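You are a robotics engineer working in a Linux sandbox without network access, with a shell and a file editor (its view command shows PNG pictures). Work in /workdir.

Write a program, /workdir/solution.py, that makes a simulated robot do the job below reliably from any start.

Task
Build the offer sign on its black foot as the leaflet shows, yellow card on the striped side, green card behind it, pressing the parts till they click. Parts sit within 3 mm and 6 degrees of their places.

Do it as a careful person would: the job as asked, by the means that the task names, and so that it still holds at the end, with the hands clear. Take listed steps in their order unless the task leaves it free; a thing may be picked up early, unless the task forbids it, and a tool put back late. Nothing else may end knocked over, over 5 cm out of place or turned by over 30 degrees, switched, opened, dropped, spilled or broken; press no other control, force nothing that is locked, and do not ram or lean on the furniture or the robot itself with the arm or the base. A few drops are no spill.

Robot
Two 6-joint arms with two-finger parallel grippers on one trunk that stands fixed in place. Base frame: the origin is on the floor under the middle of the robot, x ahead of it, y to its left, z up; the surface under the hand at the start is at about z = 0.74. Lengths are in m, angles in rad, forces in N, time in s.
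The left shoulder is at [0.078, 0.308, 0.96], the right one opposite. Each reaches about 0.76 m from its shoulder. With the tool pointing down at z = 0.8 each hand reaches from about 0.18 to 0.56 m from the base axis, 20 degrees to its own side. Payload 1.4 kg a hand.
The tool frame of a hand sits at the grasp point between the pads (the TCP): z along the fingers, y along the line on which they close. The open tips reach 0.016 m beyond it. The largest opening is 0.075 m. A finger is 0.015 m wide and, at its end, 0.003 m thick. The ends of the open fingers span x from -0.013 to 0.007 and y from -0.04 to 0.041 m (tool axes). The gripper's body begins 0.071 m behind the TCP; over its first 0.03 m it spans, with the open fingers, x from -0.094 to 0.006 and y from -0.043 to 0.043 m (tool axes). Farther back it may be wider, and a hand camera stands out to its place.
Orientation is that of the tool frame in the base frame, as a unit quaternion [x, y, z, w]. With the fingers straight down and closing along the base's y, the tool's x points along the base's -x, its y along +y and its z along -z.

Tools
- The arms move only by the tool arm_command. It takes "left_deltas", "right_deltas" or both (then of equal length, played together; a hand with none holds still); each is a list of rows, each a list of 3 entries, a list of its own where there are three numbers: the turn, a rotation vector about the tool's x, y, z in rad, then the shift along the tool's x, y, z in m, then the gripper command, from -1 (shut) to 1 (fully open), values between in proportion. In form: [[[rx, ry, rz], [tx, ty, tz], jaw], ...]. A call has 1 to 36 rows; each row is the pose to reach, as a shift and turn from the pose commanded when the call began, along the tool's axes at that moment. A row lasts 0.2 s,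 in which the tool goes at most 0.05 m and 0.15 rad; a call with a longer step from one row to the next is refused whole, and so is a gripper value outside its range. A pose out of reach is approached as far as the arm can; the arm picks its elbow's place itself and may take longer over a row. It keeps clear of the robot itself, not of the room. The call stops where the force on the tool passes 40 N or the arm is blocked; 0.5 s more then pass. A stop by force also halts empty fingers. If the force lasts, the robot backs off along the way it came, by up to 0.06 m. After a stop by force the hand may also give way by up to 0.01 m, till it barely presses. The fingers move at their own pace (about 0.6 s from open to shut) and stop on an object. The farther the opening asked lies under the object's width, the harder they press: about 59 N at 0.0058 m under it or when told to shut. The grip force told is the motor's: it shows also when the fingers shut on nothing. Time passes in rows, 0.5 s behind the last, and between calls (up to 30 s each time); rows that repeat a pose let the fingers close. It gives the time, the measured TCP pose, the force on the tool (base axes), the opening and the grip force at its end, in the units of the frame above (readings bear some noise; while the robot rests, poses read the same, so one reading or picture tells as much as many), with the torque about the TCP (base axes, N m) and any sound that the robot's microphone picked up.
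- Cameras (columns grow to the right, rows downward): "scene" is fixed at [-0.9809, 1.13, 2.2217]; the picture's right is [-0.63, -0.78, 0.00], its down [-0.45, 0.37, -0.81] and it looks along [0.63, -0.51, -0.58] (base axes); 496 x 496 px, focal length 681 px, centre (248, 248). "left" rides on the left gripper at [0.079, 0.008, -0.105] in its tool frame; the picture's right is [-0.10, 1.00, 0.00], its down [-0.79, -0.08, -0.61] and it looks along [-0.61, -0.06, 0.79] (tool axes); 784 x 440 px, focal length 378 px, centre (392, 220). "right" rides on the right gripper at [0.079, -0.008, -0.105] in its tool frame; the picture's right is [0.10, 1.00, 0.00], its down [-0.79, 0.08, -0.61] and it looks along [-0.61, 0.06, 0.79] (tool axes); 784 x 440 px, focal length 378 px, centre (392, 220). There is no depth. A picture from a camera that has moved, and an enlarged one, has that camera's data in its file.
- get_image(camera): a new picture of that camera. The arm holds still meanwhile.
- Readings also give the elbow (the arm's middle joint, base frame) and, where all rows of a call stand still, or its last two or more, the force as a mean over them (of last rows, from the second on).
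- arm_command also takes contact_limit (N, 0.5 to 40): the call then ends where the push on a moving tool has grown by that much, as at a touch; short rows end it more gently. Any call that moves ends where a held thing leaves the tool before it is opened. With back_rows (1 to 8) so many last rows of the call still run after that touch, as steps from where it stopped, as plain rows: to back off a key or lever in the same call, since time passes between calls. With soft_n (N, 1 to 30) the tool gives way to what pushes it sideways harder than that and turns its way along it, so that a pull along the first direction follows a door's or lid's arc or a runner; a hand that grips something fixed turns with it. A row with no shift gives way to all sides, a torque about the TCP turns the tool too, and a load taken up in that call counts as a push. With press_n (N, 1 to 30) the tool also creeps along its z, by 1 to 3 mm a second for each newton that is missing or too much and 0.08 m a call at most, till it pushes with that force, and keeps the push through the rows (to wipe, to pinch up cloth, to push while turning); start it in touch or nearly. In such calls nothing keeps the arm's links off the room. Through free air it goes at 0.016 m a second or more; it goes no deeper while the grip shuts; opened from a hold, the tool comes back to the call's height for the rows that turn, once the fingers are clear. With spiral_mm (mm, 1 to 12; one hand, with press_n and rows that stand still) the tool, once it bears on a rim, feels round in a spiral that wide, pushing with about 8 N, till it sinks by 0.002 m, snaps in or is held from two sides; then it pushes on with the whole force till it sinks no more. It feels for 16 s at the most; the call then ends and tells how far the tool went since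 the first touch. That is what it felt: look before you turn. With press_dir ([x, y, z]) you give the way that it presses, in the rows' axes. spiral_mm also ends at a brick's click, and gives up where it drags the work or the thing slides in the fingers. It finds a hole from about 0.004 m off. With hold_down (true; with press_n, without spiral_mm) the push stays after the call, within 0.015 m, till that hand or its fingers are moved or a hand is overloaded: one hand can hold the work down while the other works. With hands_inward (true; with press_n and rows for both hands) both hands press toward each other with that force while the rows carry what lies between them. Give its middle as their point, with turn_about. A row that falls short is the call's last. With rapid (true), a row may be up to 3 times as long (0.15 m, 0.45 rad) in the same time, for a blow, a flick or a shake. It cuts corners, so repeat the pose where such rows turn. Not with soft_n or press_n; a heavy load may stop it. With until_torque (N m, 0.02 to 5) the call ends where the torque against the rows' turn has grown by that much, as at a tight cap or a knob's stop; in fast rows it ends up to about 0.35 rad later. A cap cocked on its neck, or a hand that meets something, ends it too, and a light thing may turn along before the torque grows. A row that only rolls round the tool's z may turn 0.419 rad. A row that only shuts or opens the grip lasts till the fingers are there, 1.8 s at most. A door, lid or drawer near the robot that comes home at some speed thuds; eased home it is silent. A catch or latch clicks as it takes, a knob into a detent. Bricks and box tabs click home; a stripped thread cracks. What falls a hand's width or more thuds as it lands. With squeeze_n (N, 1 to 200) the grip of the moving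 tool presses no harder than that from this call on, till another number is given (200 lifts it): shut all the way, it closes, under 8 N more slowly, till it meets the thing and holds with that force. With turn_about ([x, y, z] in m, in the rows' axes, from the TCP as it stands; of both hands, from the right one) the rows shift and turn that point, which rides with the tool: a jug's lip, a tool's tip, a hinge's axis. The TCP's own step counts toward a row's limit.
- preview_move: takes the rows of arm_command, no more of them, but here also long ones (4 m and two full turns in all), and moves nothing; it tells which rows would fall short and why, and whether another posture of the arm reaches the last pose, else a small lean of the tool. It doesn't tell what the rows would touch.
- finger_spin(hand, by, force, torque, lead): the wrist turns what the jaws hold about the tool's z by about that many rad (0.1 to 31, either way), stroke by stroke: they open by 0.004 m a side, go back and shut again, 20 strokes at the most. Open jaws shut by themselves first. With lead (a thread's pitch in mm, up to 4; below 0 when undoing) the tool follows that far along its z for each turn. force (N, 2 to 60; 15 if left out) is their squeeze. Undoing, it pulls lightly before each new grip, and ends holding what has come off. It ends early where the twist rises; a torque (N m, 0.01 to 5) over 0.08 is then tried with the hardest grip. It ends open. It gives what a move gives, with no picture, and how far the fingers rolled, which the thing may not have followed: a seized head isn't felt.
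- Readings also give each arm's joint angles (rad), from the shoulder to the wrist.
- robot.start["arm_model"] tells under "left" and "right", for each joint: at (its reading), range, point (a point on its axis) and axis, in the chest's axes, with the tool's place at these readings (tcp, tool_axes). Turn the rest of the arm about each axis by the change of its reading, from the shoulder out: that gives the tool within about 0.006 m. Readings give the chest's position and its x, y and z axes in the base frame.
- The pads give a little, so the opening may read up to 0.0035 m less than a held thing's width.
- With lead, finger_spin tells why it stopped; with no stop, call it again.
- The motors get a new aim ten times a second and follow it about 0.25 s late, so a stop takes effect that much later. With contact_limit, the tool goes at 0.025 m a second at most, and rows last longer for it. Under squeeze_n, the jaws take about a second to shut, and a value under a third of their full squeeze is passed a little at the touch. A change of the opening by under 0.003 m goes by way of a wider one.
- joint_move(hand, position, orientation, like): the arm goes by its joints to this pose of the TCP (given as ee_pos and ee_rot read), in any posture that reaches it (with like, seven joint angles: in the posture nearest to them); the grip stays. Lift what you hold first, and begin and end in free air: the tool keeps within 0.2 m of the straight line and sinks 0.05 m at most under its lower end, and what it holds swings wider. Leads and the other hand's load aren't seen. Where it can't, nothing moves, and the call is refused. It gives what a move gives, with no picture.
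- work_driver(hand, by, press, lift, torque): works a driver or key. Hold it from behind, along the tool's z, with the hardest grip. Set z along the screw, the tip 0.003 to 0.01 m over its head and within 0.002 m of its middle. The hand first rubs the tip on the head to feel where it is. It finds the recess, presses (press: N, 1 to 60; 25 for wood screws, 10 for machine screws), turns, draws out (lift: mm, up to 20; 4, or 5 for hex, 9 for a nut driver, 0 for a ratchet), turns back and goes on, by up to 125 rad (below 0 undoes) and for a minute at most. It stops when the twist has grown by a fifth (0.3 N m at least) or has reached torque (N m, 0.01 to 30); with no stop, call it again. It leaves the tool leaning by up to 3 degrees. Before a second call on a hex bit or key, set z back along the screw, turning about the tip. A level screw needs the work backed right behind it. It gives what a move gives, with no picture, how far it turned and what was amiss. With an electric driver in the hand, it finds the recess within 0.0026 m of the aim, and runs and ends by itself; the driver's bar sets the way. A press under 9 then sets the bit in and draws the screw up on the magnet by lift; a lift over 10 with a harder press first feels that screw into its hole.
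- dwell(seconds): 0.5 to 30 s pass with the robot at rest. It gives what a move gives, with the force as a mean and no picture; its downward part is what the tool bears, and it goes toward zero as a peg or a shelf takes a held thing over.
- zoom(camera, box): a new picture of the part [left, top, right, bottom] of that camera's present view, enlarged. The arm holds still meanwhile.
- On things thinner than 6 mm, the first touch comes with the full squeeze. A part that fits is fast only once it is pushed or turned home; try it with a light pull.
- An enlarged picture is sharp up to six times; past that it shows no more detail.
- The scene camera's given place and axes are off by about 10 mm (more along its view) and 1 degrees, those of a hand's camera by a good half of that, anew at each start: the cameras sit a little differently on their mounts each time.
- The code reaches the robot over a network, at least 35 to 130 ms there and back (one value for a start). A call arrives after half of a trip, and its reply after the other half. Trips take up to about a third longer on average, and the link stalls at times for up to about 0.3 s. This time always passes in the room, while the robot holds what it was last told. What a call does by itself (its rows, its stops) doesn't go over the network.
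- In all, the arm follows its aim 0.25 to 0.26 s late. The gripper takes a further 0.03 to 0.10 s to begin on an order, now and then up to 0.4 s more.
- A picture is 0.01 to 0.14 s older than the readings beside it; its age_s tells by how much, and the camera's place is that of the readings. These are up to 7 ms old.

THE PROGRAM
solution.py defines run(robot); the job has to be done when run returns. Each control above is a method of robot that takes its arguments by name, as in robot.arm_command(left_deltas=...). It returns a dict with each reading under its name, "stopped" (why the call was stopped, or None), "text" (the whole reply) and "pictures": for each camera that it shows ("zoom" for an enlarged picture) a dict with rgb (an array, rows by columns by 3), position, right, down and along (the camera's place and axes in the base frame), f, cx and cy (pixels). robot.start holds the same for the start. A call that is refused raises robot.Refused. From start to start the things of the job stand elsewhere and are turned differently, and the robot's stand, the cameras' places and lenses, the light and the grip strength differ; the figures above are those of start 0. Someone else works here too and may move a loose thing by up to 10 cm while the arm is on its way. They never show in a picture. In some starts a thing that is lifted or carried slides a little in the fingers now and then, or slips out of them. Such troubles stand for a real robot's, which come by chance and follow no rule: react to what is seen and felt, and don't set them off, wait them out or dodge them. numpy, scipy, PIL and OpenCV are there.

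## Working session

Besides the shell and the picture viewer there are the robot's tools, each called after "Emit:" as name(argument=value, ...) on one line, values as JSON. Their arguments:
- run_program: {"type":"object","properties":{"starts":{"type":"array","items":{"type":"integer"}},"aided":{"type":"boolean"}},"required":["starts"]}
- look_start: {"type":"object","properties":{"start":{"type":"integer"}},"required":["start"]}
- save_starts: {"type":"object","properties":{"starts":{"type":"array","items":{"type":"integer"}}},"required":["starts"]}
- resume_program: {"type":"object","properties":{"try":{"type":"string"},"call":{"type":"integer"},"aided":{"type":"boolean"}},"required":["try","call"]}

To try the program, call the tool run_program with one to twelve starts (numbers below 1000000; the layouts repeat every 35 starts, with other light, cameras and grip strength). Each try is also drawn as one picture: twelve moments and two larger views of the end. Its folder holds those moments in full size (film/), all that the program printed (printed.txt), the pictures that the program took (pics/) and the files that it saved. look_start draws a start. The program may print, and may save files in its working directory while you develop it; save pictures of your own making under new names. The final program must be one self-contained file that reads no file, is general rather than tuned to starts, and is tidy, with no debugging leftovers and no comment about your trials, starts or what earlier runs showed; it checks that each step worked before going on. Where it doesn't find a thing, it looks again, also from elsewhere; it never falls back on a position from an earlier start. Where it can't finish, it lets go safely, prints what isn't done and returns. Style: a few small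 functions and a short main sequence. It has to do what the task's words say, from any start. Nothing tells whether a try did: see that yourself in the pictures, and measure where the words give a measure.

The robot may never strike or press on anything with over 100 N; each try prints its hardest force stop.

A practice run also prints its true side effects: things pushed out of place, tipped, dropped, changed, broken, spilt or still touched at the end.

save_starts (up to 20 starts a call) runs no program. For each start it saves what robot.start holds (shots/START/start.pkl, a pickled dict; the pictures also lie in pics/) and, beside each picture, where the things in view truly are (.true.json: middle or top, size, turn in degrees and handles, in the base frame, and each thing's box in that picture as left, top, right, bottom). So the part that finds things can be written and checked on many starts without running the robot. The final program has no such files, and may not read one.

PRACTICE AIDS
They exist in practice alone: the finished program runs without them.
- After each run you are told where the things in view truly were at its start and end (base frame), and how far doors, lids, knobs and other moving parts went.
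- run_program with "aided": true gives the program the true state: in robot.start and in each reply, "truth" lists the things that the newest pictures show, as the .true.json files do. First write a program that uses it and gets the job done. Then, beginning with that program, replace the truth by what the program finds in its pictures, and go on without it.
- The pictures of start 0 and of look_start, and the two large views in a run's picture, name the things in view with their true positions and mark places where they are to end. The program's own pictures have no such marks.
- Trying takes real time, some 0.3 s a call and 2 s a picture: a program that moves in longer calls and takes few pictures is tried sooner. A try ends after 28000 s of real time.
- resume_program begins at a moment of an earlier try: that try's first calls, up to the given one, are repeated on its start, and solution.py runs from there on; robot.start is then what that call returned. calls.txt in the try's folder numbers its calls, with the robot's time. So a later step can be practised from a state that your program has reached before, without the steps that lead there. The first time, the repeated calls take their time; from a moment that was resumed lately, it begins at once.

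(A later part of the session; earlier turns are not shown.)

```bash
cd /workdir && ls -la . src dev runs && cat src/a_geom.py src/b_shape.py src/d_see.py
```

```text
.:
total 40
drwxr-xr-x  8 agent agent 4096 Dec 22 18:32 .
drwxr-xr-x 22 root  root  4096 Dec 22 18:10 ..
drwxr-xr-x  2 agent agent 4096 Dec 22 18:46 dev
drwxr-xr-x  2 agent agent 4096 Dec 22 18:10 pics
drwxr-xr-x 12 agent agent 4096 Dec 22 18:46 runs
drwxr-xr-x 37 agent agent 4096 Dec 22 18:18 shots
-rw-r--r--  1 agent agent 4336 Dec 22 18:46 solution.py
drwxr-xr-x  2 agent agent 4096 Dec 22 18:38 src
drwxr-xr-x  3 agent agent 4096 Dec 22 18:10 start0

dev:
total 1192
drwxr-xr-x 2 agent agent    4096 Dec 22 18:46 .
drwxr-xr-x 8 agent agent    4096 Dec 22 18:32 ..
-rw-r--r-- 1 agent agent   21066 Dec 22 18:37 b0.pkl
-rw-r--r-- 1 agent agent   21100 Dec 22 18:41 b1.pkl
-rw-r--r-- 1 agent agent    3245 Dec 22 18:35 b2.py
-rw-r--r-- 1 agent agent    3745 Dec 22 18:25 base.py
-rw-r--r-- 1 agent agent    2665 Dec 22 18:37 bundle.py
-rw-r--r-- 1 agent agent     958 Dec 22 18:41 dims.py
-rw-r--r-- 1 agent agent    3459 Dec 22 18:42 fing.py
-rw-r--r-- 1 agent agent    1240 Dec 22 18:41 kerr.py
-rw-r--r-- 1 agent agent    1037 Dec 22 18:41 kerr2.py
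-rw-r--r-- 1 agent agent    1057 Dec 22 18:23 kin.py
-rw-r--r-- 1 agent agent   46527 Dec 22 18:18 layouts.png
-rw-r--r-- 1 agent agent    1513 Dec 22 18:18 layouts.py
-rw-r--r-- 1 agent agent    3098 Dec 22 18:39 models.py
-rw-r--r-- 1 agent agent     738 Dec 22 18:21 mont.py
-rw-r--r-- 1 agent agent     969 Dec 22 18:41 o.txt
-rw-r--r-- 1 agent agent    1009 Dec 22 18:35 rect.py
-rw-r--r-- 1 agent agent     552 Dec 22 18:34 show.py
-rw-r--r-- 1 agent agent     777 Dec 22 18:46 stiff.py
-rw-r--r-- 1 agent agent     727 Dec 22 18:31 t1.py
-rw-r--r-- 1 agent agent     683 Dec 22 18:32 t2.py
-rw-r--r-- 1 agent agent 1042831 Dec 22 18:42 v.png

runs:
total 48
drwxr-xr-x 12 agent agent 4096 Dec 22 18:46 .
drwxr-xr-x  8 agent agent 4096 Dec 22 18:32 ..
drwxr-xr-x  3 agent agent 4096 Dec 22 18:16 002_start1
drwxr-xr-x  4 agent agent 4096 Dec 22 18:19 004_start0
drwxr-xr-x  4 agent agent 4096 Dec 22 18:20 005_start0
drwxr-xr-x  4 agent agent 4096 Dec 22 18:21 006_start0
drwxr-xr-x  4 agent agent 4096 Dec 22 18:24 007_start0
drwxr-xr-x  4 agent agent 4096 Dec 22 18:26 008_start4
drwxr-xr-x  4 agent agent 4096 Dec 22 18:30 009_start16
drwxr-xr-x  4 agent agent 4096 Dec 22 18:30 009_start4
drwxr-xr-x  4 agent agent 4096 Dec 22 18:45 010_start0
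drwxr-xr-x  4 agent agent 4096 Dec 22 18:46 011_start0

src:
total 28
drwxr-xr-x 2 agent agent 4096 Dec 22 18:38 .
drwxr-xr-x 8 agent agent 4096 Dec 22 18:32 ..
-rw-r--r-- 1 agent agent 4010 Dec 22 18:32 a_geom.py
-rw-r--r-- 1 agent agent 4839 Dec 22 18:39 b_shape.py
-rw-r--r-- 1 agent agent 7723 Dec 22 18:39 d_see.py
"""Builds the offer sign: stem, arrow, frame, green card, yellow card, top rail and star on the foot.

Every part has a small solid model whose edges are fitted to the hand cameras' pictures. One Kalman
filter holds the parts' poses and the arms' reading errors. One hand sets a part, the other watches.
"""
import cv2
import numpy as np
from scipy.spatial.transform import Rotation

MM, DEG = 1e-3, np.pi / 180
TABLE = 0.74
SIDES = ('left', 'right')
OTHER = {'left': 'right', 'right': 'left'}
UP = np.array([0.0, 0.0, 1.0])


# ---------------------------------------------------------------- poses

def unit(v):
    return v / (np.linalg.norm(v, axis=-1, keepdims=True) + 1e-12)


def pose(shift=(0, 0, 0), turn=(0, 0, 0)):
    T = np.eye(4)
    T[:3, :3] = cv2.Rodrigues(np.array(turn, float))[0]
    T[:3, 3] = shift
    return T


def from_twist(x):
    return pose(x[:3], x[3:])


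def to_twist(T):
    R = T[:3, :3]
    w = np.array([R[2, 1] - R[1, 2], R[0, 2] - R[2, 0], R[1, 0] - R[0, 1]]) / 2
    sine, cosine = np.linalg.norm(w), (np.trace(R) - 1) / 2
    if cosine < -0.9:
        return np.r_[T[:3, 3], Rotation.from_matrix(R).as_rotvec()]
    return np.r_[T[:3, 3], w * (np.arctan2(sine, cosine) / sine if sine > 1e-9 else 1.0)]


def inv(T):
    out = np.eye(4)
    out[:3, :3] = T[:3, :3].T
    out[:3, 3] = -T[:3, :3].T @ T[:3, 3]
    return out


def apply(T, points):
    return np.asarray(points) @ T[:3, :3].T + T[:3, 3]


def yawed(angle, shift=(0, 0, 0)):
    return pose(shift, (0, 0, angle))


def raised(T, height):
    return pose((0, 0, height)) @ T


def heading(T):
    return np.arctan2(T[1, 0], T[0, 0])


def gap(A, B):
    """Distance and angle between two poses."""
    x = to_twist(inv(A) @ B)
    return np.linalg.norm(x[:3]), np.linalg.norm(x[3:])


# ---------------------------------------------------------------- arm kinematics

SHOULDER = {'left': np.array([0.06, 0.3, 0.96]), 'right': np.array([0.06, -0.3, 0.96])}
SHOULDER_OUT, UPPER_ARM, FOREARM, WRIST_DROP = 0.02, 0.264, (0.245, 0.06), 0.074
WRIST_TO_TCP = np.array([0.044, 0.0, 0.1663])
DOWN = pose(turn=(0, np.pi, 0))


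def solve_arm(side, T):
    """Joint angles for a tool pose, the room left to the limits (below 0: out of reach) and the joints' places."""
    wrist = apply(T, -WRIST_TO_TCP)
    w = wrist - SHOULDER[side]
    swing = np.arctan2(w[1], w[0])
    out = np.array([np.cos(swing), np.sin(swing), 0.0])
    M = np.array([out, [-out[1], out[0], 0], UP]) @ T[:3, :3] @ DOWN[:3, :3]
    pitch, lean, roll = np.arctan2(M[0, 2], M[2, 2]), -np.arcsin(np.clip(M[1, 2], -1, 1)), np.arctan2(M[1, 0], M[1, 1])
    r, z = np.hypot(w[0], w[1]) + WRIST_DROP * np.sin(pitch) - SHOULDER_OUT, w[2] + WRIST_DROP * np.cos(pitch)
    a, b, d = UPPER_ARM, np.hypot(*FOREARM), np.hypot(r, z)
    lift = np.arctan2(r, z) - np.arccos(np.clip((a * a + d * d - b * b) / (2 * a * d), -1, 1))
    bend = np.pi - np.arccos(np.clip((a * a + b * b - d * d) / (2 * a * b), -1, 1)) + np.arctan2(FOREARM[1], FOREARM[0])
    nod = pitch + np.pi - lift - bend
    room = min((a + b - d) * 8, 1.535 - abs(nod), 1.535 - abs(lean), 2.059 - abs(roll), 2.9 - bend, lift + 1.0)
    top = SHOULDER[side] + SHOULDER_OUT * out
    joints = [SHOULDER[side], top, top + a * (np.sin(lift) * out + np.cos(lift) * UP), top + r * out + z * UP, wrist, wrist]
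    return np.array([swing, lift, bend, nod, lean, roll]), room, np.array(joints)


def joint_axes(side, T):
    """A point on each joint's axis and its direction."""
    q, _, points = solve_arm(side, T)
    across = np.array([-np.sin(q[0]), np.cos(q[0]), 0.0])
    return points, np.array([UP, across, across, across, np.cross(across, unit(points[3] - points[4])), -T[:3, 2]])


def bent(T, points, axes, angles):
    """The tool pose after each joint has turned on by a small angle."""
    for point, axis, angle in zip(points[::-1], axes[::-1], angles[::-1]):
        step = pose(turn=axis * angle)
        step[:3, 3] = point - step[:3, :3] @ point
        T = step @ T
    return T


# ---------------------------------------------------------------- solid models

def ring(z, half_x, half_y, x=0.0, y=0.0):
    return [(x - half_x, y - half_y, z), (x + half_x, y - half_y, z), (x + half_x, y + half_y, z), (x - half_x, y + half_y, z)]


def circle(z, radius, x=0.0, count=12):
    return [(x + radius * np.cos(a), radius * np.sin(a), z) for a in np.arange(count) * 2 * np.pi / count]


def block(z0, z1, *outline):
    return [ring(z0, *outline), ring(z1, *outline)]


def loop(points):
    return points + points[:1]


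def plate(outline, half):
    """An upright flat piece with this (x, z) outline."""
    return [[(x, y, z) for x, z in outline] for y in (-half, half)]


class Shape:
    """Convex solids, each a stack of rings in mm, with points along their edges and along flat marks."""
    STEP = 0.5 * MM

    def __init__(self, solids, marks=(), tint=(0, 0, 0), bevels=(), smooth=(), inner=(), light=(0, 0, 1)):
        self.solids = [np.array(s, float) * MM for s in solids]
        self.tint, self.light = np.array(tint, float), np.array(light, float)
        planes, edges = [], []
        for k, rings in enumerate(self.solids):
            faces, lines = self.faces_and_edges(rings)
            planes.append(faces)
            edges += [line + (bevels[k] * MM if k < len(bevels) else 0.0, 1 if k in smooth else 3 if k in inner else 0) for line in lines]
        for mark in marks:
            mark = np.array(mark, float) * MM
            normal = unit(np.cross(mark[1] - mark[0], mark[2] - mark[1]) * 1e6)
            edges += [(a, b, normal, normal, 0.0, 2) for a, b in zip(mark, mark[1:])]
        self.planes = np.vstack(planes)
        self.starts = np.cumsum([0] + [len(p) for p in planes[:-1]])
        self.corners = np.vstack([s.reshape(-1, 3) for s in self.solids])
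        self.centre = (self.corners.min(0) + self.corners.max(0)) / 2
        self.radius = np.linalg.norm(self.corners - self.centre, axis=1).max()
        self.sample(edges)

    @staticmethod
    def faces_and_edges(rings):
        middle, count = rings.mean((0, 1)), rings.shape[1]

        def face(corners):
            centre = corners.mean(0)
            normal = unit(np.cross(corners - centre, np.roll(corners, -1, 0) - centre).sum(0) * 1e6)
            normal = normal * np.sign(normal @ (centre - middle))
            return np.r_[normal, normal @ centre]
        walls = [[face(np.array([a[i - 1], a[i], b[i], b[i - 1]])) for i in range(count)] for a, b in zip(rings, rings[1:])]
        layers = [[face(rings[0])] * count] + walls + [[face(rings[-1])] * count]
        lines = [(r[i - 1], r[i], layers[k][i][:3], layers[k + 1][i][:3]) for k, r in enumerate(rings) for i in range(count)]
        lines += [(rings[k, i - 1], rings[k + 1, i - 1], wall[i - 1][:3], wall[i][:3]) for k, wall in enumerate(walls) for i in range(count)]
        return np.array([layers[0][0], layers[-1][0]] + sum(walls, [])), lines

    def sample(self, edges):
        a, b, n1, n2, bevel, kind = (np.array(column) for column in zip(*edges))
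        counts = np.maximum(1, (np.linalg.norm(b - a, axis=1) / self.STEP).astype(int))
        edge = np.repeat(np.arange(len(edges)), counts)
        share = np.concatenate([(np.arange(n) + 0.5) / n for n in counts])
        points = a[edge] + (b - a)[edge] * share[:, None]
        keep = self.distance(points) > -0.05 * MM
        for own, other in ((n1[edge], n2[edge]), (n2[edge], n1[edge])):
            beyond = points + 0.4 * MM * unit(other - own * np.sum(own * other, 1, keepdims=True))
            flush = (self.distance(beyond - 0.1 * MM * own) < 0) & (self.distance(beyond + 0.1 * MM * own) > 0)
            keep &= ~flush | (kind[edge] == 2)
        self.edge, self.share, self.points = edge[keep], share[keep], points[keep]
        self.along, self.n1, self.n2, self.bevel, self.kind = (v[self.edge] for v in (unit(b - a), n1, n2, bevel, kind))

    def lightness(self, normals):
        return abs(normals) @ self.light

    def distance(self, points):
        """About how far the points lie outside the shape."""
        outside = points @ self.planes[:, :3].T - self.planes[:, 3]
        return np.maximum.reduceat(outside, self.starts, axis=1).min(1)

    def hides(self, points, eye, grow):
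        """Whether the shape, grown by a margin, lies between each point and the eye."""
        near = points @ self.planes[:, :3].T - self.planes[:, 3] - grow
        far = self.planes[:, :3] @ eye - self.planes[:, 3] - grow
        with np.errstate(divide='ignore', invalid='ignore'):
            cross = near / (near - far)
        enter = np.where(near > 0, np.where(far > 0, 2.0, cross), 0.0)
        leave = np.where((near <= 0) & (far > 0), cross, 1.0)
        return (np.maximum.reduceat(enter, self.starts, axis=1) < np.minimum.reduceat(leave, self.starts, axis=1)).any(1)


# ---------------------------------------------------------------- edges in pictures

GAMMA = 1.9


class Picture:
    def __init__(self, side, data):
        self.side, self.f, self.middle = side, data['f'], np.array([data['cx'], data['cy']]) - 0.5
        self.read = np.eye(4)
        self.read[:3, :3] = Rotation.from_matrix(np.array([data['right'], data['down'], data['along']]).T).as_matrix()
        self.read[:3, 3] = data['position']
        self.rgb = cv2.GaussianBlur(np.asarray(data['rgb'], np.float32) ** GAMMA, (0, 0), 0.9) ** (1 / GAMMA)
        self.size = np.array(self.rgb.shape[1::-1])
        self.grains = {}

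    def pixels(self, points):
        return points[..., :2] / np.maximum(points[..., 2:], 1e-3) * self.f + self.middle

    def rays(self, pixels):
        xy = (np.asarray(pixels, float) - self.middle) / self.f
        return np.concatenate([xy, np.ones(xy.shape[:-1] + (1,))], -1)

    def inside(self, pixels, border=0):
        return ((pixels > border) & (pixels < self.size - 1 - border)).all(-1)

    def colours(self, pixels):
        pixels = pixels.astype(np.float32)
        return cv2.remap(self.rgb, pixels[..., 0], pixels[..., 1], cv2.INTER_LINEAR, borderMode=cv2.BORDER_REPLICATE)

    def grain(self, shrink):
        """Per pixel of the shrunk picture, the doubled direction of its edge, as long as the edge is clear."""
        if shrink not in self.grains:
            small = cv2.resize(self.rgb, None, fx=1 / shrink, fy=1 / shrink, interpolation=cv2.INTER_AREA)
            dx, dy = (cv2.Sobel(small, -1, *d) / 4 / np.sqrt(small.mean(2, keepdims=True) + 15) for d in ((1, 0), (0, 1)))
            xx, yy, xy = (dx * dx).sum(2), (dy * dy).sum(2), (dx * dy).sum(2)
            self.grains[shrink] = cv2.GaussianBlur(np.dstack([xx - yy, 2 * xy]) / (xx + yy + 1.0)[..., None], (0, 0), 0.8)
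        return self.grains[shrink]

    def shifts(self, pixels, normals, reach, shrink, count=3):
        """The shifts, up to reach, that lay these edge points best on the picture's edges, with their scores."""
        grain, r = self.grain(shrink), int(np.ceil(reach / shrink))
        at = np.round((pixels + 0.5) / shrink - 0.5).astype(int).clip(0, np.array(grain.shape[1::-1]) - 1)
        low, high = at.min(0), at.max(0) + 1
        pattern = np.zeros((high[1] - low[1], high[0] - low[0], 2), np.float32)
        np.add.at(pattern, tuple((at - low).T[::-1]), np.c_[normals[:, 0] ** 2 - normals[:, 1] ** 2, 2 * normals.prod(1)] / len(at))
        field = np.pad(grain, ((r, r), (r, r), (0, 0)))[low[1]:high[1] + 2 * r, low[0]:high[0] + 2 * r]
        score = cv2.matchTemplate(np.ascontiguousarray(field), pattern, cv2.TM_CCORR)
        y, x = np.nonzero(score == cv2.dilate(score, np.ones((3, 3))))
        return [(np.array([x[k] - r, y[k] - r]) * float(shrink), score[y[k], x[k]]) for k in np.argsort(-score[y, x])[:count]]


class Outline:
    """The edge points of a shape that a picture should show, with the shape and what may hide it in the camera's frame."""

    def __init__(self, picture, shape, T, others=(), spacing=6.0):
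        self.picture = picture
        eye = inv(T)[:3, 3]
        sight = unit(eye - shape.points)
        face1, face2 = np.sum(shape.n1 * sight, 1), np.sum(shape.n2 * sight, 1)
        rim = np.minimum(face1, face2) < 0
        seen = apply(T, shape.points)
        at = picture.pixels(seen)
        stride = np.linalg.norm(picture.pixels(apply(T, shape.points + shape.along * shape.STEP)) - at, axis=1)
        sharp = np.sum(shape.n1 * shape.n2, 1) < 0.8
        keep = (np.maximum(face1, face2) > 0) & (rim | (shape.kind == 2) | (sharp & (shape.kind != 1)))
        keep &= picture.inside(at, 4) & (seen[:, 2] > 0.03)
        self.index = np.flatnonzero(keep)[np.diff(np.cumsum(stride[keep]) // spacing, prepend=0) > 0]
        shown = ~shape.hides(shape.points[self.index] + 0.4 * MM * sight[self.index], eye, -0.02 * MM)
        for other, place, grow in others:
            back = inv(place)
            shown &= ~other.hides(apply(back, seen[self.index] * (1 - (2 * grow + 0.5 * MM) / seen[self.index, 2:])), back[:3, 3], grow)
        k = self.index = self.index[shown]
        self.rim, self.mark, self.along = rim[k], shape.kind[k] == 2, shape.along[k]
        corner = (shape.n1[k] + shape.n2[k]) / (1.01 + np.sum(shape.n1[k] * shape.n2[k], 1))[:, None]
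        across = unit(np.cross(self.along, sight[k]))
        lit = shape.lightness(shape.n1[k]) - shape.lightness(shape.n2[k])
        darker = np.where(self.mark[:, None], np.cross(self.along, shape.n1[k]), lit[:, None] * (shape.n2[k] - shape.n1[k]))
        across *= np.where(np.sum(across * np.where(self.rim[:, None], corner, darker), 1) < 0, -1, 1)[:, None]
        self.tint = np.where(self.rim[:, None], shape.tint * (shape.kind[k, None] != 3), (self.mark | (abs(lit) > 0.5))[:, None] * np.ones(3))
        self.points = shape.points[k] + shape.bevel[k, None] * (np.where(self.rim[:, None], across, unit(corner)) - corner)
        self.pixels = picture.pixels(apply(T, self.points))
        self.normals = picture.pixels(apply(T, self.points + across * 0.1 * MM)) - self.pixels
        tangent = unit(picture.pixels(apply(T, self.points + self.along * 0.1 * MM)) - self.pixels)
        square = tangent[:, ::-1] * (1, -1)
        self.normals = square * np.sign(np.sum(square * self.normals, 1))[:, None]
        self.scale = picture.f / seen[k, 2]
        self.blur = np.hypot(0.5, self.scale * (0.1 * MM + shape.bevel[k] * np.where(self.rim, 0.15, 0.7)))
        self.length = np.maximum(spacing, stride[k]) / self.scale

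    def search(self, reach):
        """The strongest steps of colour across each point: where they lie and how clear they are."""
        offsets = np.arange(-reach - 1, reach + 2)
        line = self.pixels[:, None] + self.normals[:, None] * offsets[:, None]
        sideways = (self.normals[:, ::-1] * (1, -1))[:, None]
        profile = sum(self.picture.colours(line + sideways * s) for s in (-2, 0, 2)) / 3
        linear = profile ** GAMMA
        slope = np.linalg.norm(linear[:, 2:] - linear[:, :-2], axis=2)
        contrast = np.linalg.norm(profile[:, 2:] - profile[:, :-2], axis=2) / np.sqrt(profile[:, 1:-1].mean(2) + 15)
        tinted = np.einsum('nkc,nc->nk', np.log(profile + 10), self.tint)
        fitting = np.where(tinted[:, :-4] - tinted[:, 4:] < -0.01, 0.15, 1.0)
        low, mid, high = slope[:, :-2], slope[:, 1:-1], slope[:, 2:]
        peaks = contrast[:, 1:-1] * ((mid >= low) & (mid > high) & self.picture.inside(line[:, 2:-2], 1))
        best = np.argsort(-peaks * fitting, axis=1)[:, :5]
        low, mid, high, peaks, fitting = (np.take_along_axis(v, best, 1) for v in (low, mid, high, peaks, fitting))
        self.steps = offsets[2:-2][best] + np.clip(0.5 * (low - high) / np.minimum(low - 2 * mid + high, -1e-6), -0.5, 0.5)
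        self.clear = fitting * peaks ** 2 / (peaks ** 2 + 0.7 ** 2) * (peaks > 0.25)
        self.clear *= np.minimum(1, 0.15 + peaks / ((peaks * fitting).max(1, keepdims=True) + 1e-6)) ** 0.5

    def misfit(self, T, width):
        """For the shape at T: each point's miss in pixels, its weight, and how it moves with the shape's twist."""
        seen = apply(T, self.points)
        miss = self.steps - np.sum((self.picture.pixels(seen) - self.pixels) * self.normals, 1)[:, None]
        odds = self.clear * np.exp(-0.5 * miss ** 2 / (width ** 2 + self.blur ** 2)[:, None])
        total = odds.sum(1)
        pull = np.c_[self.normals, -np.sum(self.normals * seen[:, :2], 1) / seen[:, 2]] * (self.picture.f / seen[:, 2:])
        pull = pull @ T[:3, :3]
        return (odds * miss).sum(1) / (total + 1e-9), total / (total + 0.25), np.c_[pull, np.cross(self.points, pull)]
```

```bash
cd /workdir && cat dev/models.py dev/bundle.py dev/base.py dev/kerr.py dev/mont.py
```

```text
import os
D=dict(foot=dict(hx=60.00,hy=40,h=12,so=15,st=34,si=8.33,sx=40.5,sy=4.3,sc=-32.4),
stem=dict(h=7.98,b=7.2,bz=3,top=75.18,p=5.48,pz=85.5,pt=4.47,H=88.16),
arrow=dict(o=12.96,i=8.56,H=22,t=1.98,z0=0,z1=22,x1=45,tip=66,zt=11,te=.2),
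rail=dict(hx=62.7,hy=9.1,h=12,p=3.45,pz=18.78,pt=2.8,H=20.6,hole=2.87,hxx=56.3),
star=dict(bx=12,by=8,bz=14,c=36,ro=27,ri=21,t=2),
frame=dict(bx=11.7,by=9,b0=0,z0=16,z1=24,hx=59.5,hy=9,pi=53,top=98,pin=56.25,pr=2.3,pz=102.5,pt=1.2,H=105.6,ri=47,rz=92,rt=98,yo=5.5,yot=7.4,yc=2.5,yct=1.2),
card=dict(hx=52,t=1,H=72,b=54),
block=dict(hx=65,hy=80,h=24))
NT=12;FB=float(os.environ.get('FB',2))
TINT=dict(foot=(-1,-1,-1),frame=(-1,-1,-1),stem=(0,0,0),arrow=(1,-1,0),rail=(0,0,1),star=(1,0,-1),card=(0,1,-1),block=(0,0,0))
def build(n,d):
    g=type('o',(),d)
    if n=='foot': return [block(0,g.h,g.hx,g.hy),block(g.h,g.st,g.so,g.so)],dict(marks=[loop(ring(g.st,g.si,g.si))[::-1],loop(ring(g.h+.3,g.sx,g.sy,0,g.sc))],bevels=(FB,.4))
    if n=='stem': return [[ring(0,g.b,g.b),ring(g.bz,g.h,g.h),ring(g.top,g.h,g.h)],[ring(g.top,g.p,g.p),ring(g.pz,g.p,g.p),ring(g.H,g.pt,g.pt)]],dict(bevels=(.4,.4))
    if n=='arrow': return [block(0,g.H,g.o,g.o),plate([(g.o,g.z0),(g.x1,g.z0),(g.tip,g.zt-g.te),(g.tip,g.zt+g.te),(g.x1,g.z1),(g.o,g.z1)],g.t)],dict(marks=[loop(ring(g.H,g.i,g.i))[::-1]],bevels=(.4,.4))
    if n=='rail': return [block(0,g.h,g.hx,g.hy),[ring(g.h,g.p,g.p),ring(g.pz,g.p,g.p),ring(g.H,g.pt,g.pt)]],dict(marks=[loop(circle(g.h,g.hole,x))[::-1] for x in(-g.hxx,g.hxx)],bevels=(.3,.3),inner=(1,))
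    if n=='star':
        pt=lambda k:((g.ro if k%2==0 else g.ri)*np.sin(k*np.pi/NT),g.c+(g.ro if k%2==0 else g.ri)*np.cos(k*np.pi/NT))
        return [block(0,g.bz,g.bx,g.by)]+[plate([(0,g.c),pt(k-1),pt(k),pt(k+1)],g.t) for k in range(0,2*NT,2)],dict(bevels=(.4,)+(.2,)*NT)
    if n=='frame':
        S=[block(g.b0,g.z0,g.bx,g.by),block(g.z0,g.z1,g.hx,g.hy)]
        for s in(-1,1):
            hx,cx=(g.pi-g.ri)/2,s*(g.pi+g.ri)/2
            S+=[block(g.z1,g.top,(g.hx-g.pi)/2,g.hy,s*(g.hx+g.pi)/2),[circle(g.top,g.pr,s*g.pin),circle(g.pz,g.pr,s*g.pin),circle(g.H,g.pt,s*g.pin)]]
            S+=[[ring(z,hx,(g.hy-y)/2,cx,k*(g.hy+y)/2) for z,y in((g.z1,g.yo),(g.rz,g.yo),(g.rt,g.yot))] for k in(-1,1)]+[[ring(z,hx,y,cx) for z,y in((g.z1,g.yc),(g.rz,g.yc),(g.rt,g.yct))]]
        return S,dict(bevels=(.4,.4)+(.5,0,.3,.3,.3)*2,smooth=(3,8))
    if n=='card': return [block(0,g.H,g.hx,g.t)],dict(bevels=(.1,),light=(1,0,1),marks=[[(-s*g.hx,s*g.t,g.b),(s*g.hx,s*g.t,g.b),(s*g.hx,s*g.t,g.b-.6)] for s in(-1,1)])
    if n=='block': return [block(0,g.h,g.hx,g.hy)],dict(bevels=(.3,))
def mk(n,d=None):
    S,k=build(n,d or D[n]);return Shape(S,tint=TINT[n],**k)
FING=[Shape([[ring(16,10,2.5,-3,s*1.5),ring(0,13,4,-7,s*3),ring(-60,50,14,-44,s*13)],block(-110,-60,50,30,-44,0)]) for s in(-1,1)]
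def draw(pic,outs,gam=.6,col=None):
    im=(255*(pic.rgb/255)**gam).astype(np.uint8).copy()
    for o in outs:
        for p,r in zip(o.pixels,o.rim): cv2.circle(im,tuple(np.round(p*16).astype(int)),12,(0,255,255) if r else (255,0,255),-1,cv2.LINE_AA,4)
    return im
for f in('src/a_geom.py','src/b_shape.py','src/d_see.py','dev/models.py'): exec(open(f).read())
import pickle,sys,os,copy
from PIL import Image
np.set_printoptions(precision=2,suppress=True,linewidth=170)
NAMES={'sign foot':'foot','sign stem':'stem','pointer arrow':'arrow','top rail':'rail','sale star':'star','card frame':'frame','yellow offer card':'card','green offer card':'card','parts block':'block'}
def truth_pose(t):
    n=NAMES[t['name']];T=yawed(t['yaw']*DEG,[*t['centre'][:2],t['foot_top_z'][0]])
    if n=='arrow':T=T@pose((-.0265,0,0))
    return T
def mount(side):
    s=1 if side=='left' else -1;M=np.eye(4);M[:3,:3]=Rotation.from_matrix(np.array([[-.099*s,.995,0],[-.787,-.078*s,-.612],[-.609,-.06*s,.791]]).T).as_matrix();M[:3,3]=[.0793,.0078*s,-.105];return M
def outlines(pic,C,P,SH,w,spacing=6,only=None):
    iC=inv(C);B=[(SH[NAMES[n]],iC@T,0.) for n,T in P.items()];H=inv(mount(pic.side))
    F=[(FING[k],H@pose((0,s*w/2,0)),.005) for k,s in enumerate((-1,1))]
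    O={}
    for k,n in enumerate(P):
        c=apply(B[k][1],B[k][0].centre)
        if c[2]<.05 or not pic.inside(pic.pixels(c),-B[k][0].radius*pic.f/c[2]):continue
        o=Outline(pic,B[k][0],B[k][1],B[:k]+B[k+1:]+F,spacing)
        if len(o.index)>5:O[n]=o
    return O
def adj(T):
    A=np.zeros((6,6));R=T[:3,:3];t=T[:3,3];A[:3,:3]=A[3:,3:]=R;A[:3,3:]=np.cross(t,R.T).T;return A
def camfit(pic,C,P,SH,w,widths):
    for wd in widths:
        O=outlines(pic,C,P,SH,w,4)
        for o in O.values():o.search(int(3*wd+4))
        for it in range(4):
            H=np.diag([1/.01**2]*3+[1/.05**2]*3)*.1;g=np.zeros(6);sc=0;n=0
            for nme,o in O.items():
                T=inv(C)@P[nme];r,wt,J=o.misfit(T,wd);J=-J@adj(inv(T));H+=J.T@(J*wt[:,None]);g+=J.T@(wt*r);sc+=wt.sum();n+=len(wt)
            C=C@from_twist(np.linalg.solve(H,g))
    return C,sc/n
def load(run):
    T,L=pickle.load(open(run+'/log.pkl','rb'));P={t['name']:truth_pose(t) for t in T if t['name'] in NAMES}
    return P,L
if __name__=='__main__':
  SH={n:mk(n) for n in D};out=[]
  for run in sys.argv[1:]:
    P,L=load(run);cams=[]
    for r in L:
        pic=Picture(r['side'],r['pic']);C=pic.read;O=outlines(pic,C,P,SH,r['w'],3)
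        best=(None,0)
        for sh,sc in pic.shifts(np.vstack([o.pixels for o in O.values()]),np.vstack([o.normals for o in O.values()]),60,3):
            c=camfit(pic,C@pose(turn=(sh[1]/pic.f*.85,-sh[0]/pic.f*.85,0)),P,SH,r['w'],(6,4,2,1,1))
            if c[1]>best[1]:best=c
        cams.append(best);x=to_twist(inv(C)@best[0]);print(r['side'],r['tag'],round(best[1],2),x[:3]/MM,x[3:]/DEG)
    out.append((run,P,cams))
  pickle.dump(out,open('dev/b0.pkl','wb'))
import numpy as np, pickle, json
from scipy.spatial.transform import Rotation as Rot
from PIL import Image
def Rz(a): return Rot.from_rotvec([0,0,a]).as_matrix()
def Ry(a): return Rot.from_rotvec([0,a,0]).as_matrix()
DOWN=np.diag([-1.,1,-1])
class Arm:
    def __init__(s,robot,side):
        s.r=robot;s.side=side;s.last=robot.start;s.p=np.array(robot.start[side+'_ee_pos']);s.R=Rot.from_quat(robot.start[side+'_ee_rot']).as_matrix();s.jaw=1.
    def meas(s): return np.array(s.last[s.side+'_ee_pos']),Rot.from_quat(s.last[s.side+'_ee_rot']).as_matrix()
    def go(s,p=None,R=None,jaw=None,v=.04,hold=0,**k):
        p=s.p if p is None else np.array(p,float);R=s.R if R is None else R
        if jaw is not None:s.jaw=jaw
        d=s.R.T@(p-s.p);w=Rot.from_matrix(s.R.T@R).as_rotvec()
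        n=max(1,int(np.ceil(max(np.linalg.norm(d)/v,np.linalg.norm(w)/.14))))
        rows=[[list(w*i/n),list(d*i/n),s.jaw] for i in list(range(1,n+1))+[n]*hold]
        s.last=s.r.arm_command(**{s.side+'_deltas':rows},**k);s.p=p;s.R=R
        mp,mR=s.meas()
        print(s.side,'cmd',p.round(4),'err',((mp-p)*1000).round(1),np.degrees(Rot.from_matrix(mR@R.T).as_rotvec()).round(2),'F',s.last[s.side+'_contact_force'],s.last['stopped'],list(s.last['pictures']))
        return s.last
def proj(p,X):
    d=np.array(X)-p['position'];return np.array([p['cx']+p['f']*(d@p['right'])/(d@p['along']),p['cy']+p['f']*(d@p['down'])/(d@p['along'])])
def zoomat(robot,side,X,size):
    r=robot.get_image(camera=side);p=r['pictures'][side];c=proj(p,X);h=size/2*p['f']/np.linalg.norm(np.array(X)-p['position']);w=h*784/440
    return robot.zoom(camera=side,box=[int(max(0,c[0]-w)),int(max(0,c[1]-h)),int(min(784,c[0]+w)),int(min(440,c[1]+h))])
def Rx(a): return Rot.from_rotvec([a,0,0]).as_matrix()
def ik(side,p,R):
    W=np.array(p)-R@[.044,0,.1663]-[.06,.3 if side=='left' else -.3,.96]
    az=np.arctan2(W[1],W[0]);pitch,a,b=Rot.from_matrix(Rz(-az)@R@DOWN).as_euler('YXZ')
    r=np.hypot(W[0],W[1])+.074*np.sin(pitch)-.02;z=W[2]+.074*np.cos(pitch)
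    L1,L2=.264,np.hypot(.245,.06);d=np.hypot(r,z)
    if d>L1+L2-.003:return None
    q1=np.arctan2(r,z)-np.arccos((L1*L1+d*d-L2*L2)/(2*L1*d))
    q3=np.pi-np.arccos((L1*L1+L2*L2-d*d)/(2*L1*L2))+np.arctan2(.06,.245)
    q4=pitch+np.pi-q1-q3
    if abs(q4)>1.52 or abs(a)>1.5 or abs(b)>2.04 or q3>3.0:return None
    return np.array([az,q1,q3,q4,a,b])
def view(a,X,yaw,tilt,dist,size=None,off=-.012):
    R=Rz(yaw)@Ry(-tilt)@DOWN;p=np.array(X)-R@np.array([off,0,dist]);q=ik(a.side,p,R)
    if q is None: print('no ik',X,yaw,tilt);return
    a.go(p,R);print(q.round(3),a.last[a.side+'_joint angles'])
    if size: zoomat(a.r,a.side,X,size)
CAMP=np.array([.079,0,-.105])
def viewfrom(a,X,az,el,dist,size,up=0.):
    """camera at azimuth az / elevation el (deg) from X"""
    X=np.array(X);d=-np.array([np.cos(np.radians(el))*np.cos(np.radians(az)),np.cos(np.radians(el))*np.sin(np.radians(az)),np.sin(np.radians(el))]);C=X-d*dist
    best=None
    for yaw in np.radians(np.arange(-180,180,10)):
      for tilt in np.radians(np.arange(-20,70,5)):
       for roll in np.radians(np.arange(-40,41,10)):
        R=Rz(yaw)@Ry(-tilt)@Rx(roll)@DOWN;v=R.T@d;ang=np.degrees(np.arctan2(-v[0],v[2]))
        if not(16<ang<26) or abs(v[1])>.3:continue
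        p=C-R@CAMP
        if p[2]<.9+up or ik(a.side,p,R) is None:continue
        c=abs(roll)+abs(v[1])*2+abs(ang-21)*.02+.2*Rot.from_matrix(R@a.R.T).magnitude()
        if best is None or c<best[0]:best=(c,p,R)
    if best is None:print('no view',X,az,el);return
    a.last=a.r.joint_move(hand=a.side,position=list(best[1]),orientation=list(Rot.from_matrix(best[2]).as_quat()));a.p,a.R=best[1:]
    print(a.last['stopped'],(a.meas()[0]-a.p).round(4))
    zoomat(a.r,a.side,X,size)
exec(open('dev/bundle.py').read().split("if __name__")[0])
from scipy.optimize import least_squares
def torques(T,pts,ax):
    m=[((pts[1]+pts[2])/2,1.3,1),((pts[2]+pts[3])/2,1.,2),(pts[3],.45,2),(pts[4],.45,3),(apply(T,[-.04,0,-.11]),.8,5)]
    return np.array([sum(np.cross(c-pts[j],[0,0,-9.8*k])@ax[j] for c,k,upto in m if j<=upto) for j in range(6)])
for run,P,cams in pickle.load(open('dev/b1.pkl','rb')):
  _,L=load(run)
  for side in SIDES:
    R=[]
    for r,(C,q) in zip(L,cams):
        if r['side']!=side or q<.58:continue
        Cr=Picture(side,r['pic']).read;T=Cr@inv(mount(side));p,a=joint_axes(side,T);R.append((T,p,a,torques(T,p,a),C,r['tag']))
    for ns in (0,1):
      def res(x,full=False):
        o=np.array([to_twist(inv(bent(T,p,a,x[:6]+ns*tq*x[12:18])@mount(side)@from_twist(x[6:12])@pose((0,0,.15)))@C@pose((0,0,.15)))/[MM,MM,MM,.3*DEG,.3*DEG,.3*DEG] for T,p,a,tq,C,_ in R])
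        return o if full else np.r_[o.ravel(),x[:6]/.04,x[6:9]/.004,x[9:12]/.012,x[12:]/.01]
      x=least_squares(res,np.zeros(18),loss='soft_l1').x;o=res(x,1)*[1,1,1,.3,.3,.3]
      print(run[-7:],side,len(R),'dq',x[:6]/DEG,'mount',x[6:9]/MM,x[9:12]/DEG,'sag deg/Nm',x[12:]/DEG,'\n    mad',1.48*np.median(abs(o),0),'max',abs(o).max(0))
import sys,glob
from PIL import Image, ImageDraw
def mont(files,cols=2,scale=1.0,rot=True,out='dev/v.png'):
    I=[Image.open(x).convert('RGB') for x in files]
    if rot: I=[i.rotate(180) if i.size[0]!=i.size[1] else i for i in I]
    I=[i.resize((int(i.size[0]*scale),int(i.size[1]*scale)),Image.LANCZOS) for i in I]
    w=max(i.size[0] for i in I);h=max(i.size[1] for i in I)
    im=Image.new('RGB',(w*cols,h*((len(I)+cols-1)//cols)));d=ImageDraw.Draw(im)
    for k,i in enumerate(I):
        im.paste(i,((k%cols)*w,(k//cols)*h));d.text(((k%cols)*w+2,(k//cols)*h+2),'/'.join(files[k].split('/')[-3:]).replace('pics/',''),fill='cyan')
    im.save(out)
if __name__=='__main__':
    mont(sys.argv[3:],int(sys.argv[1]),float(sys.argv[2]))
```

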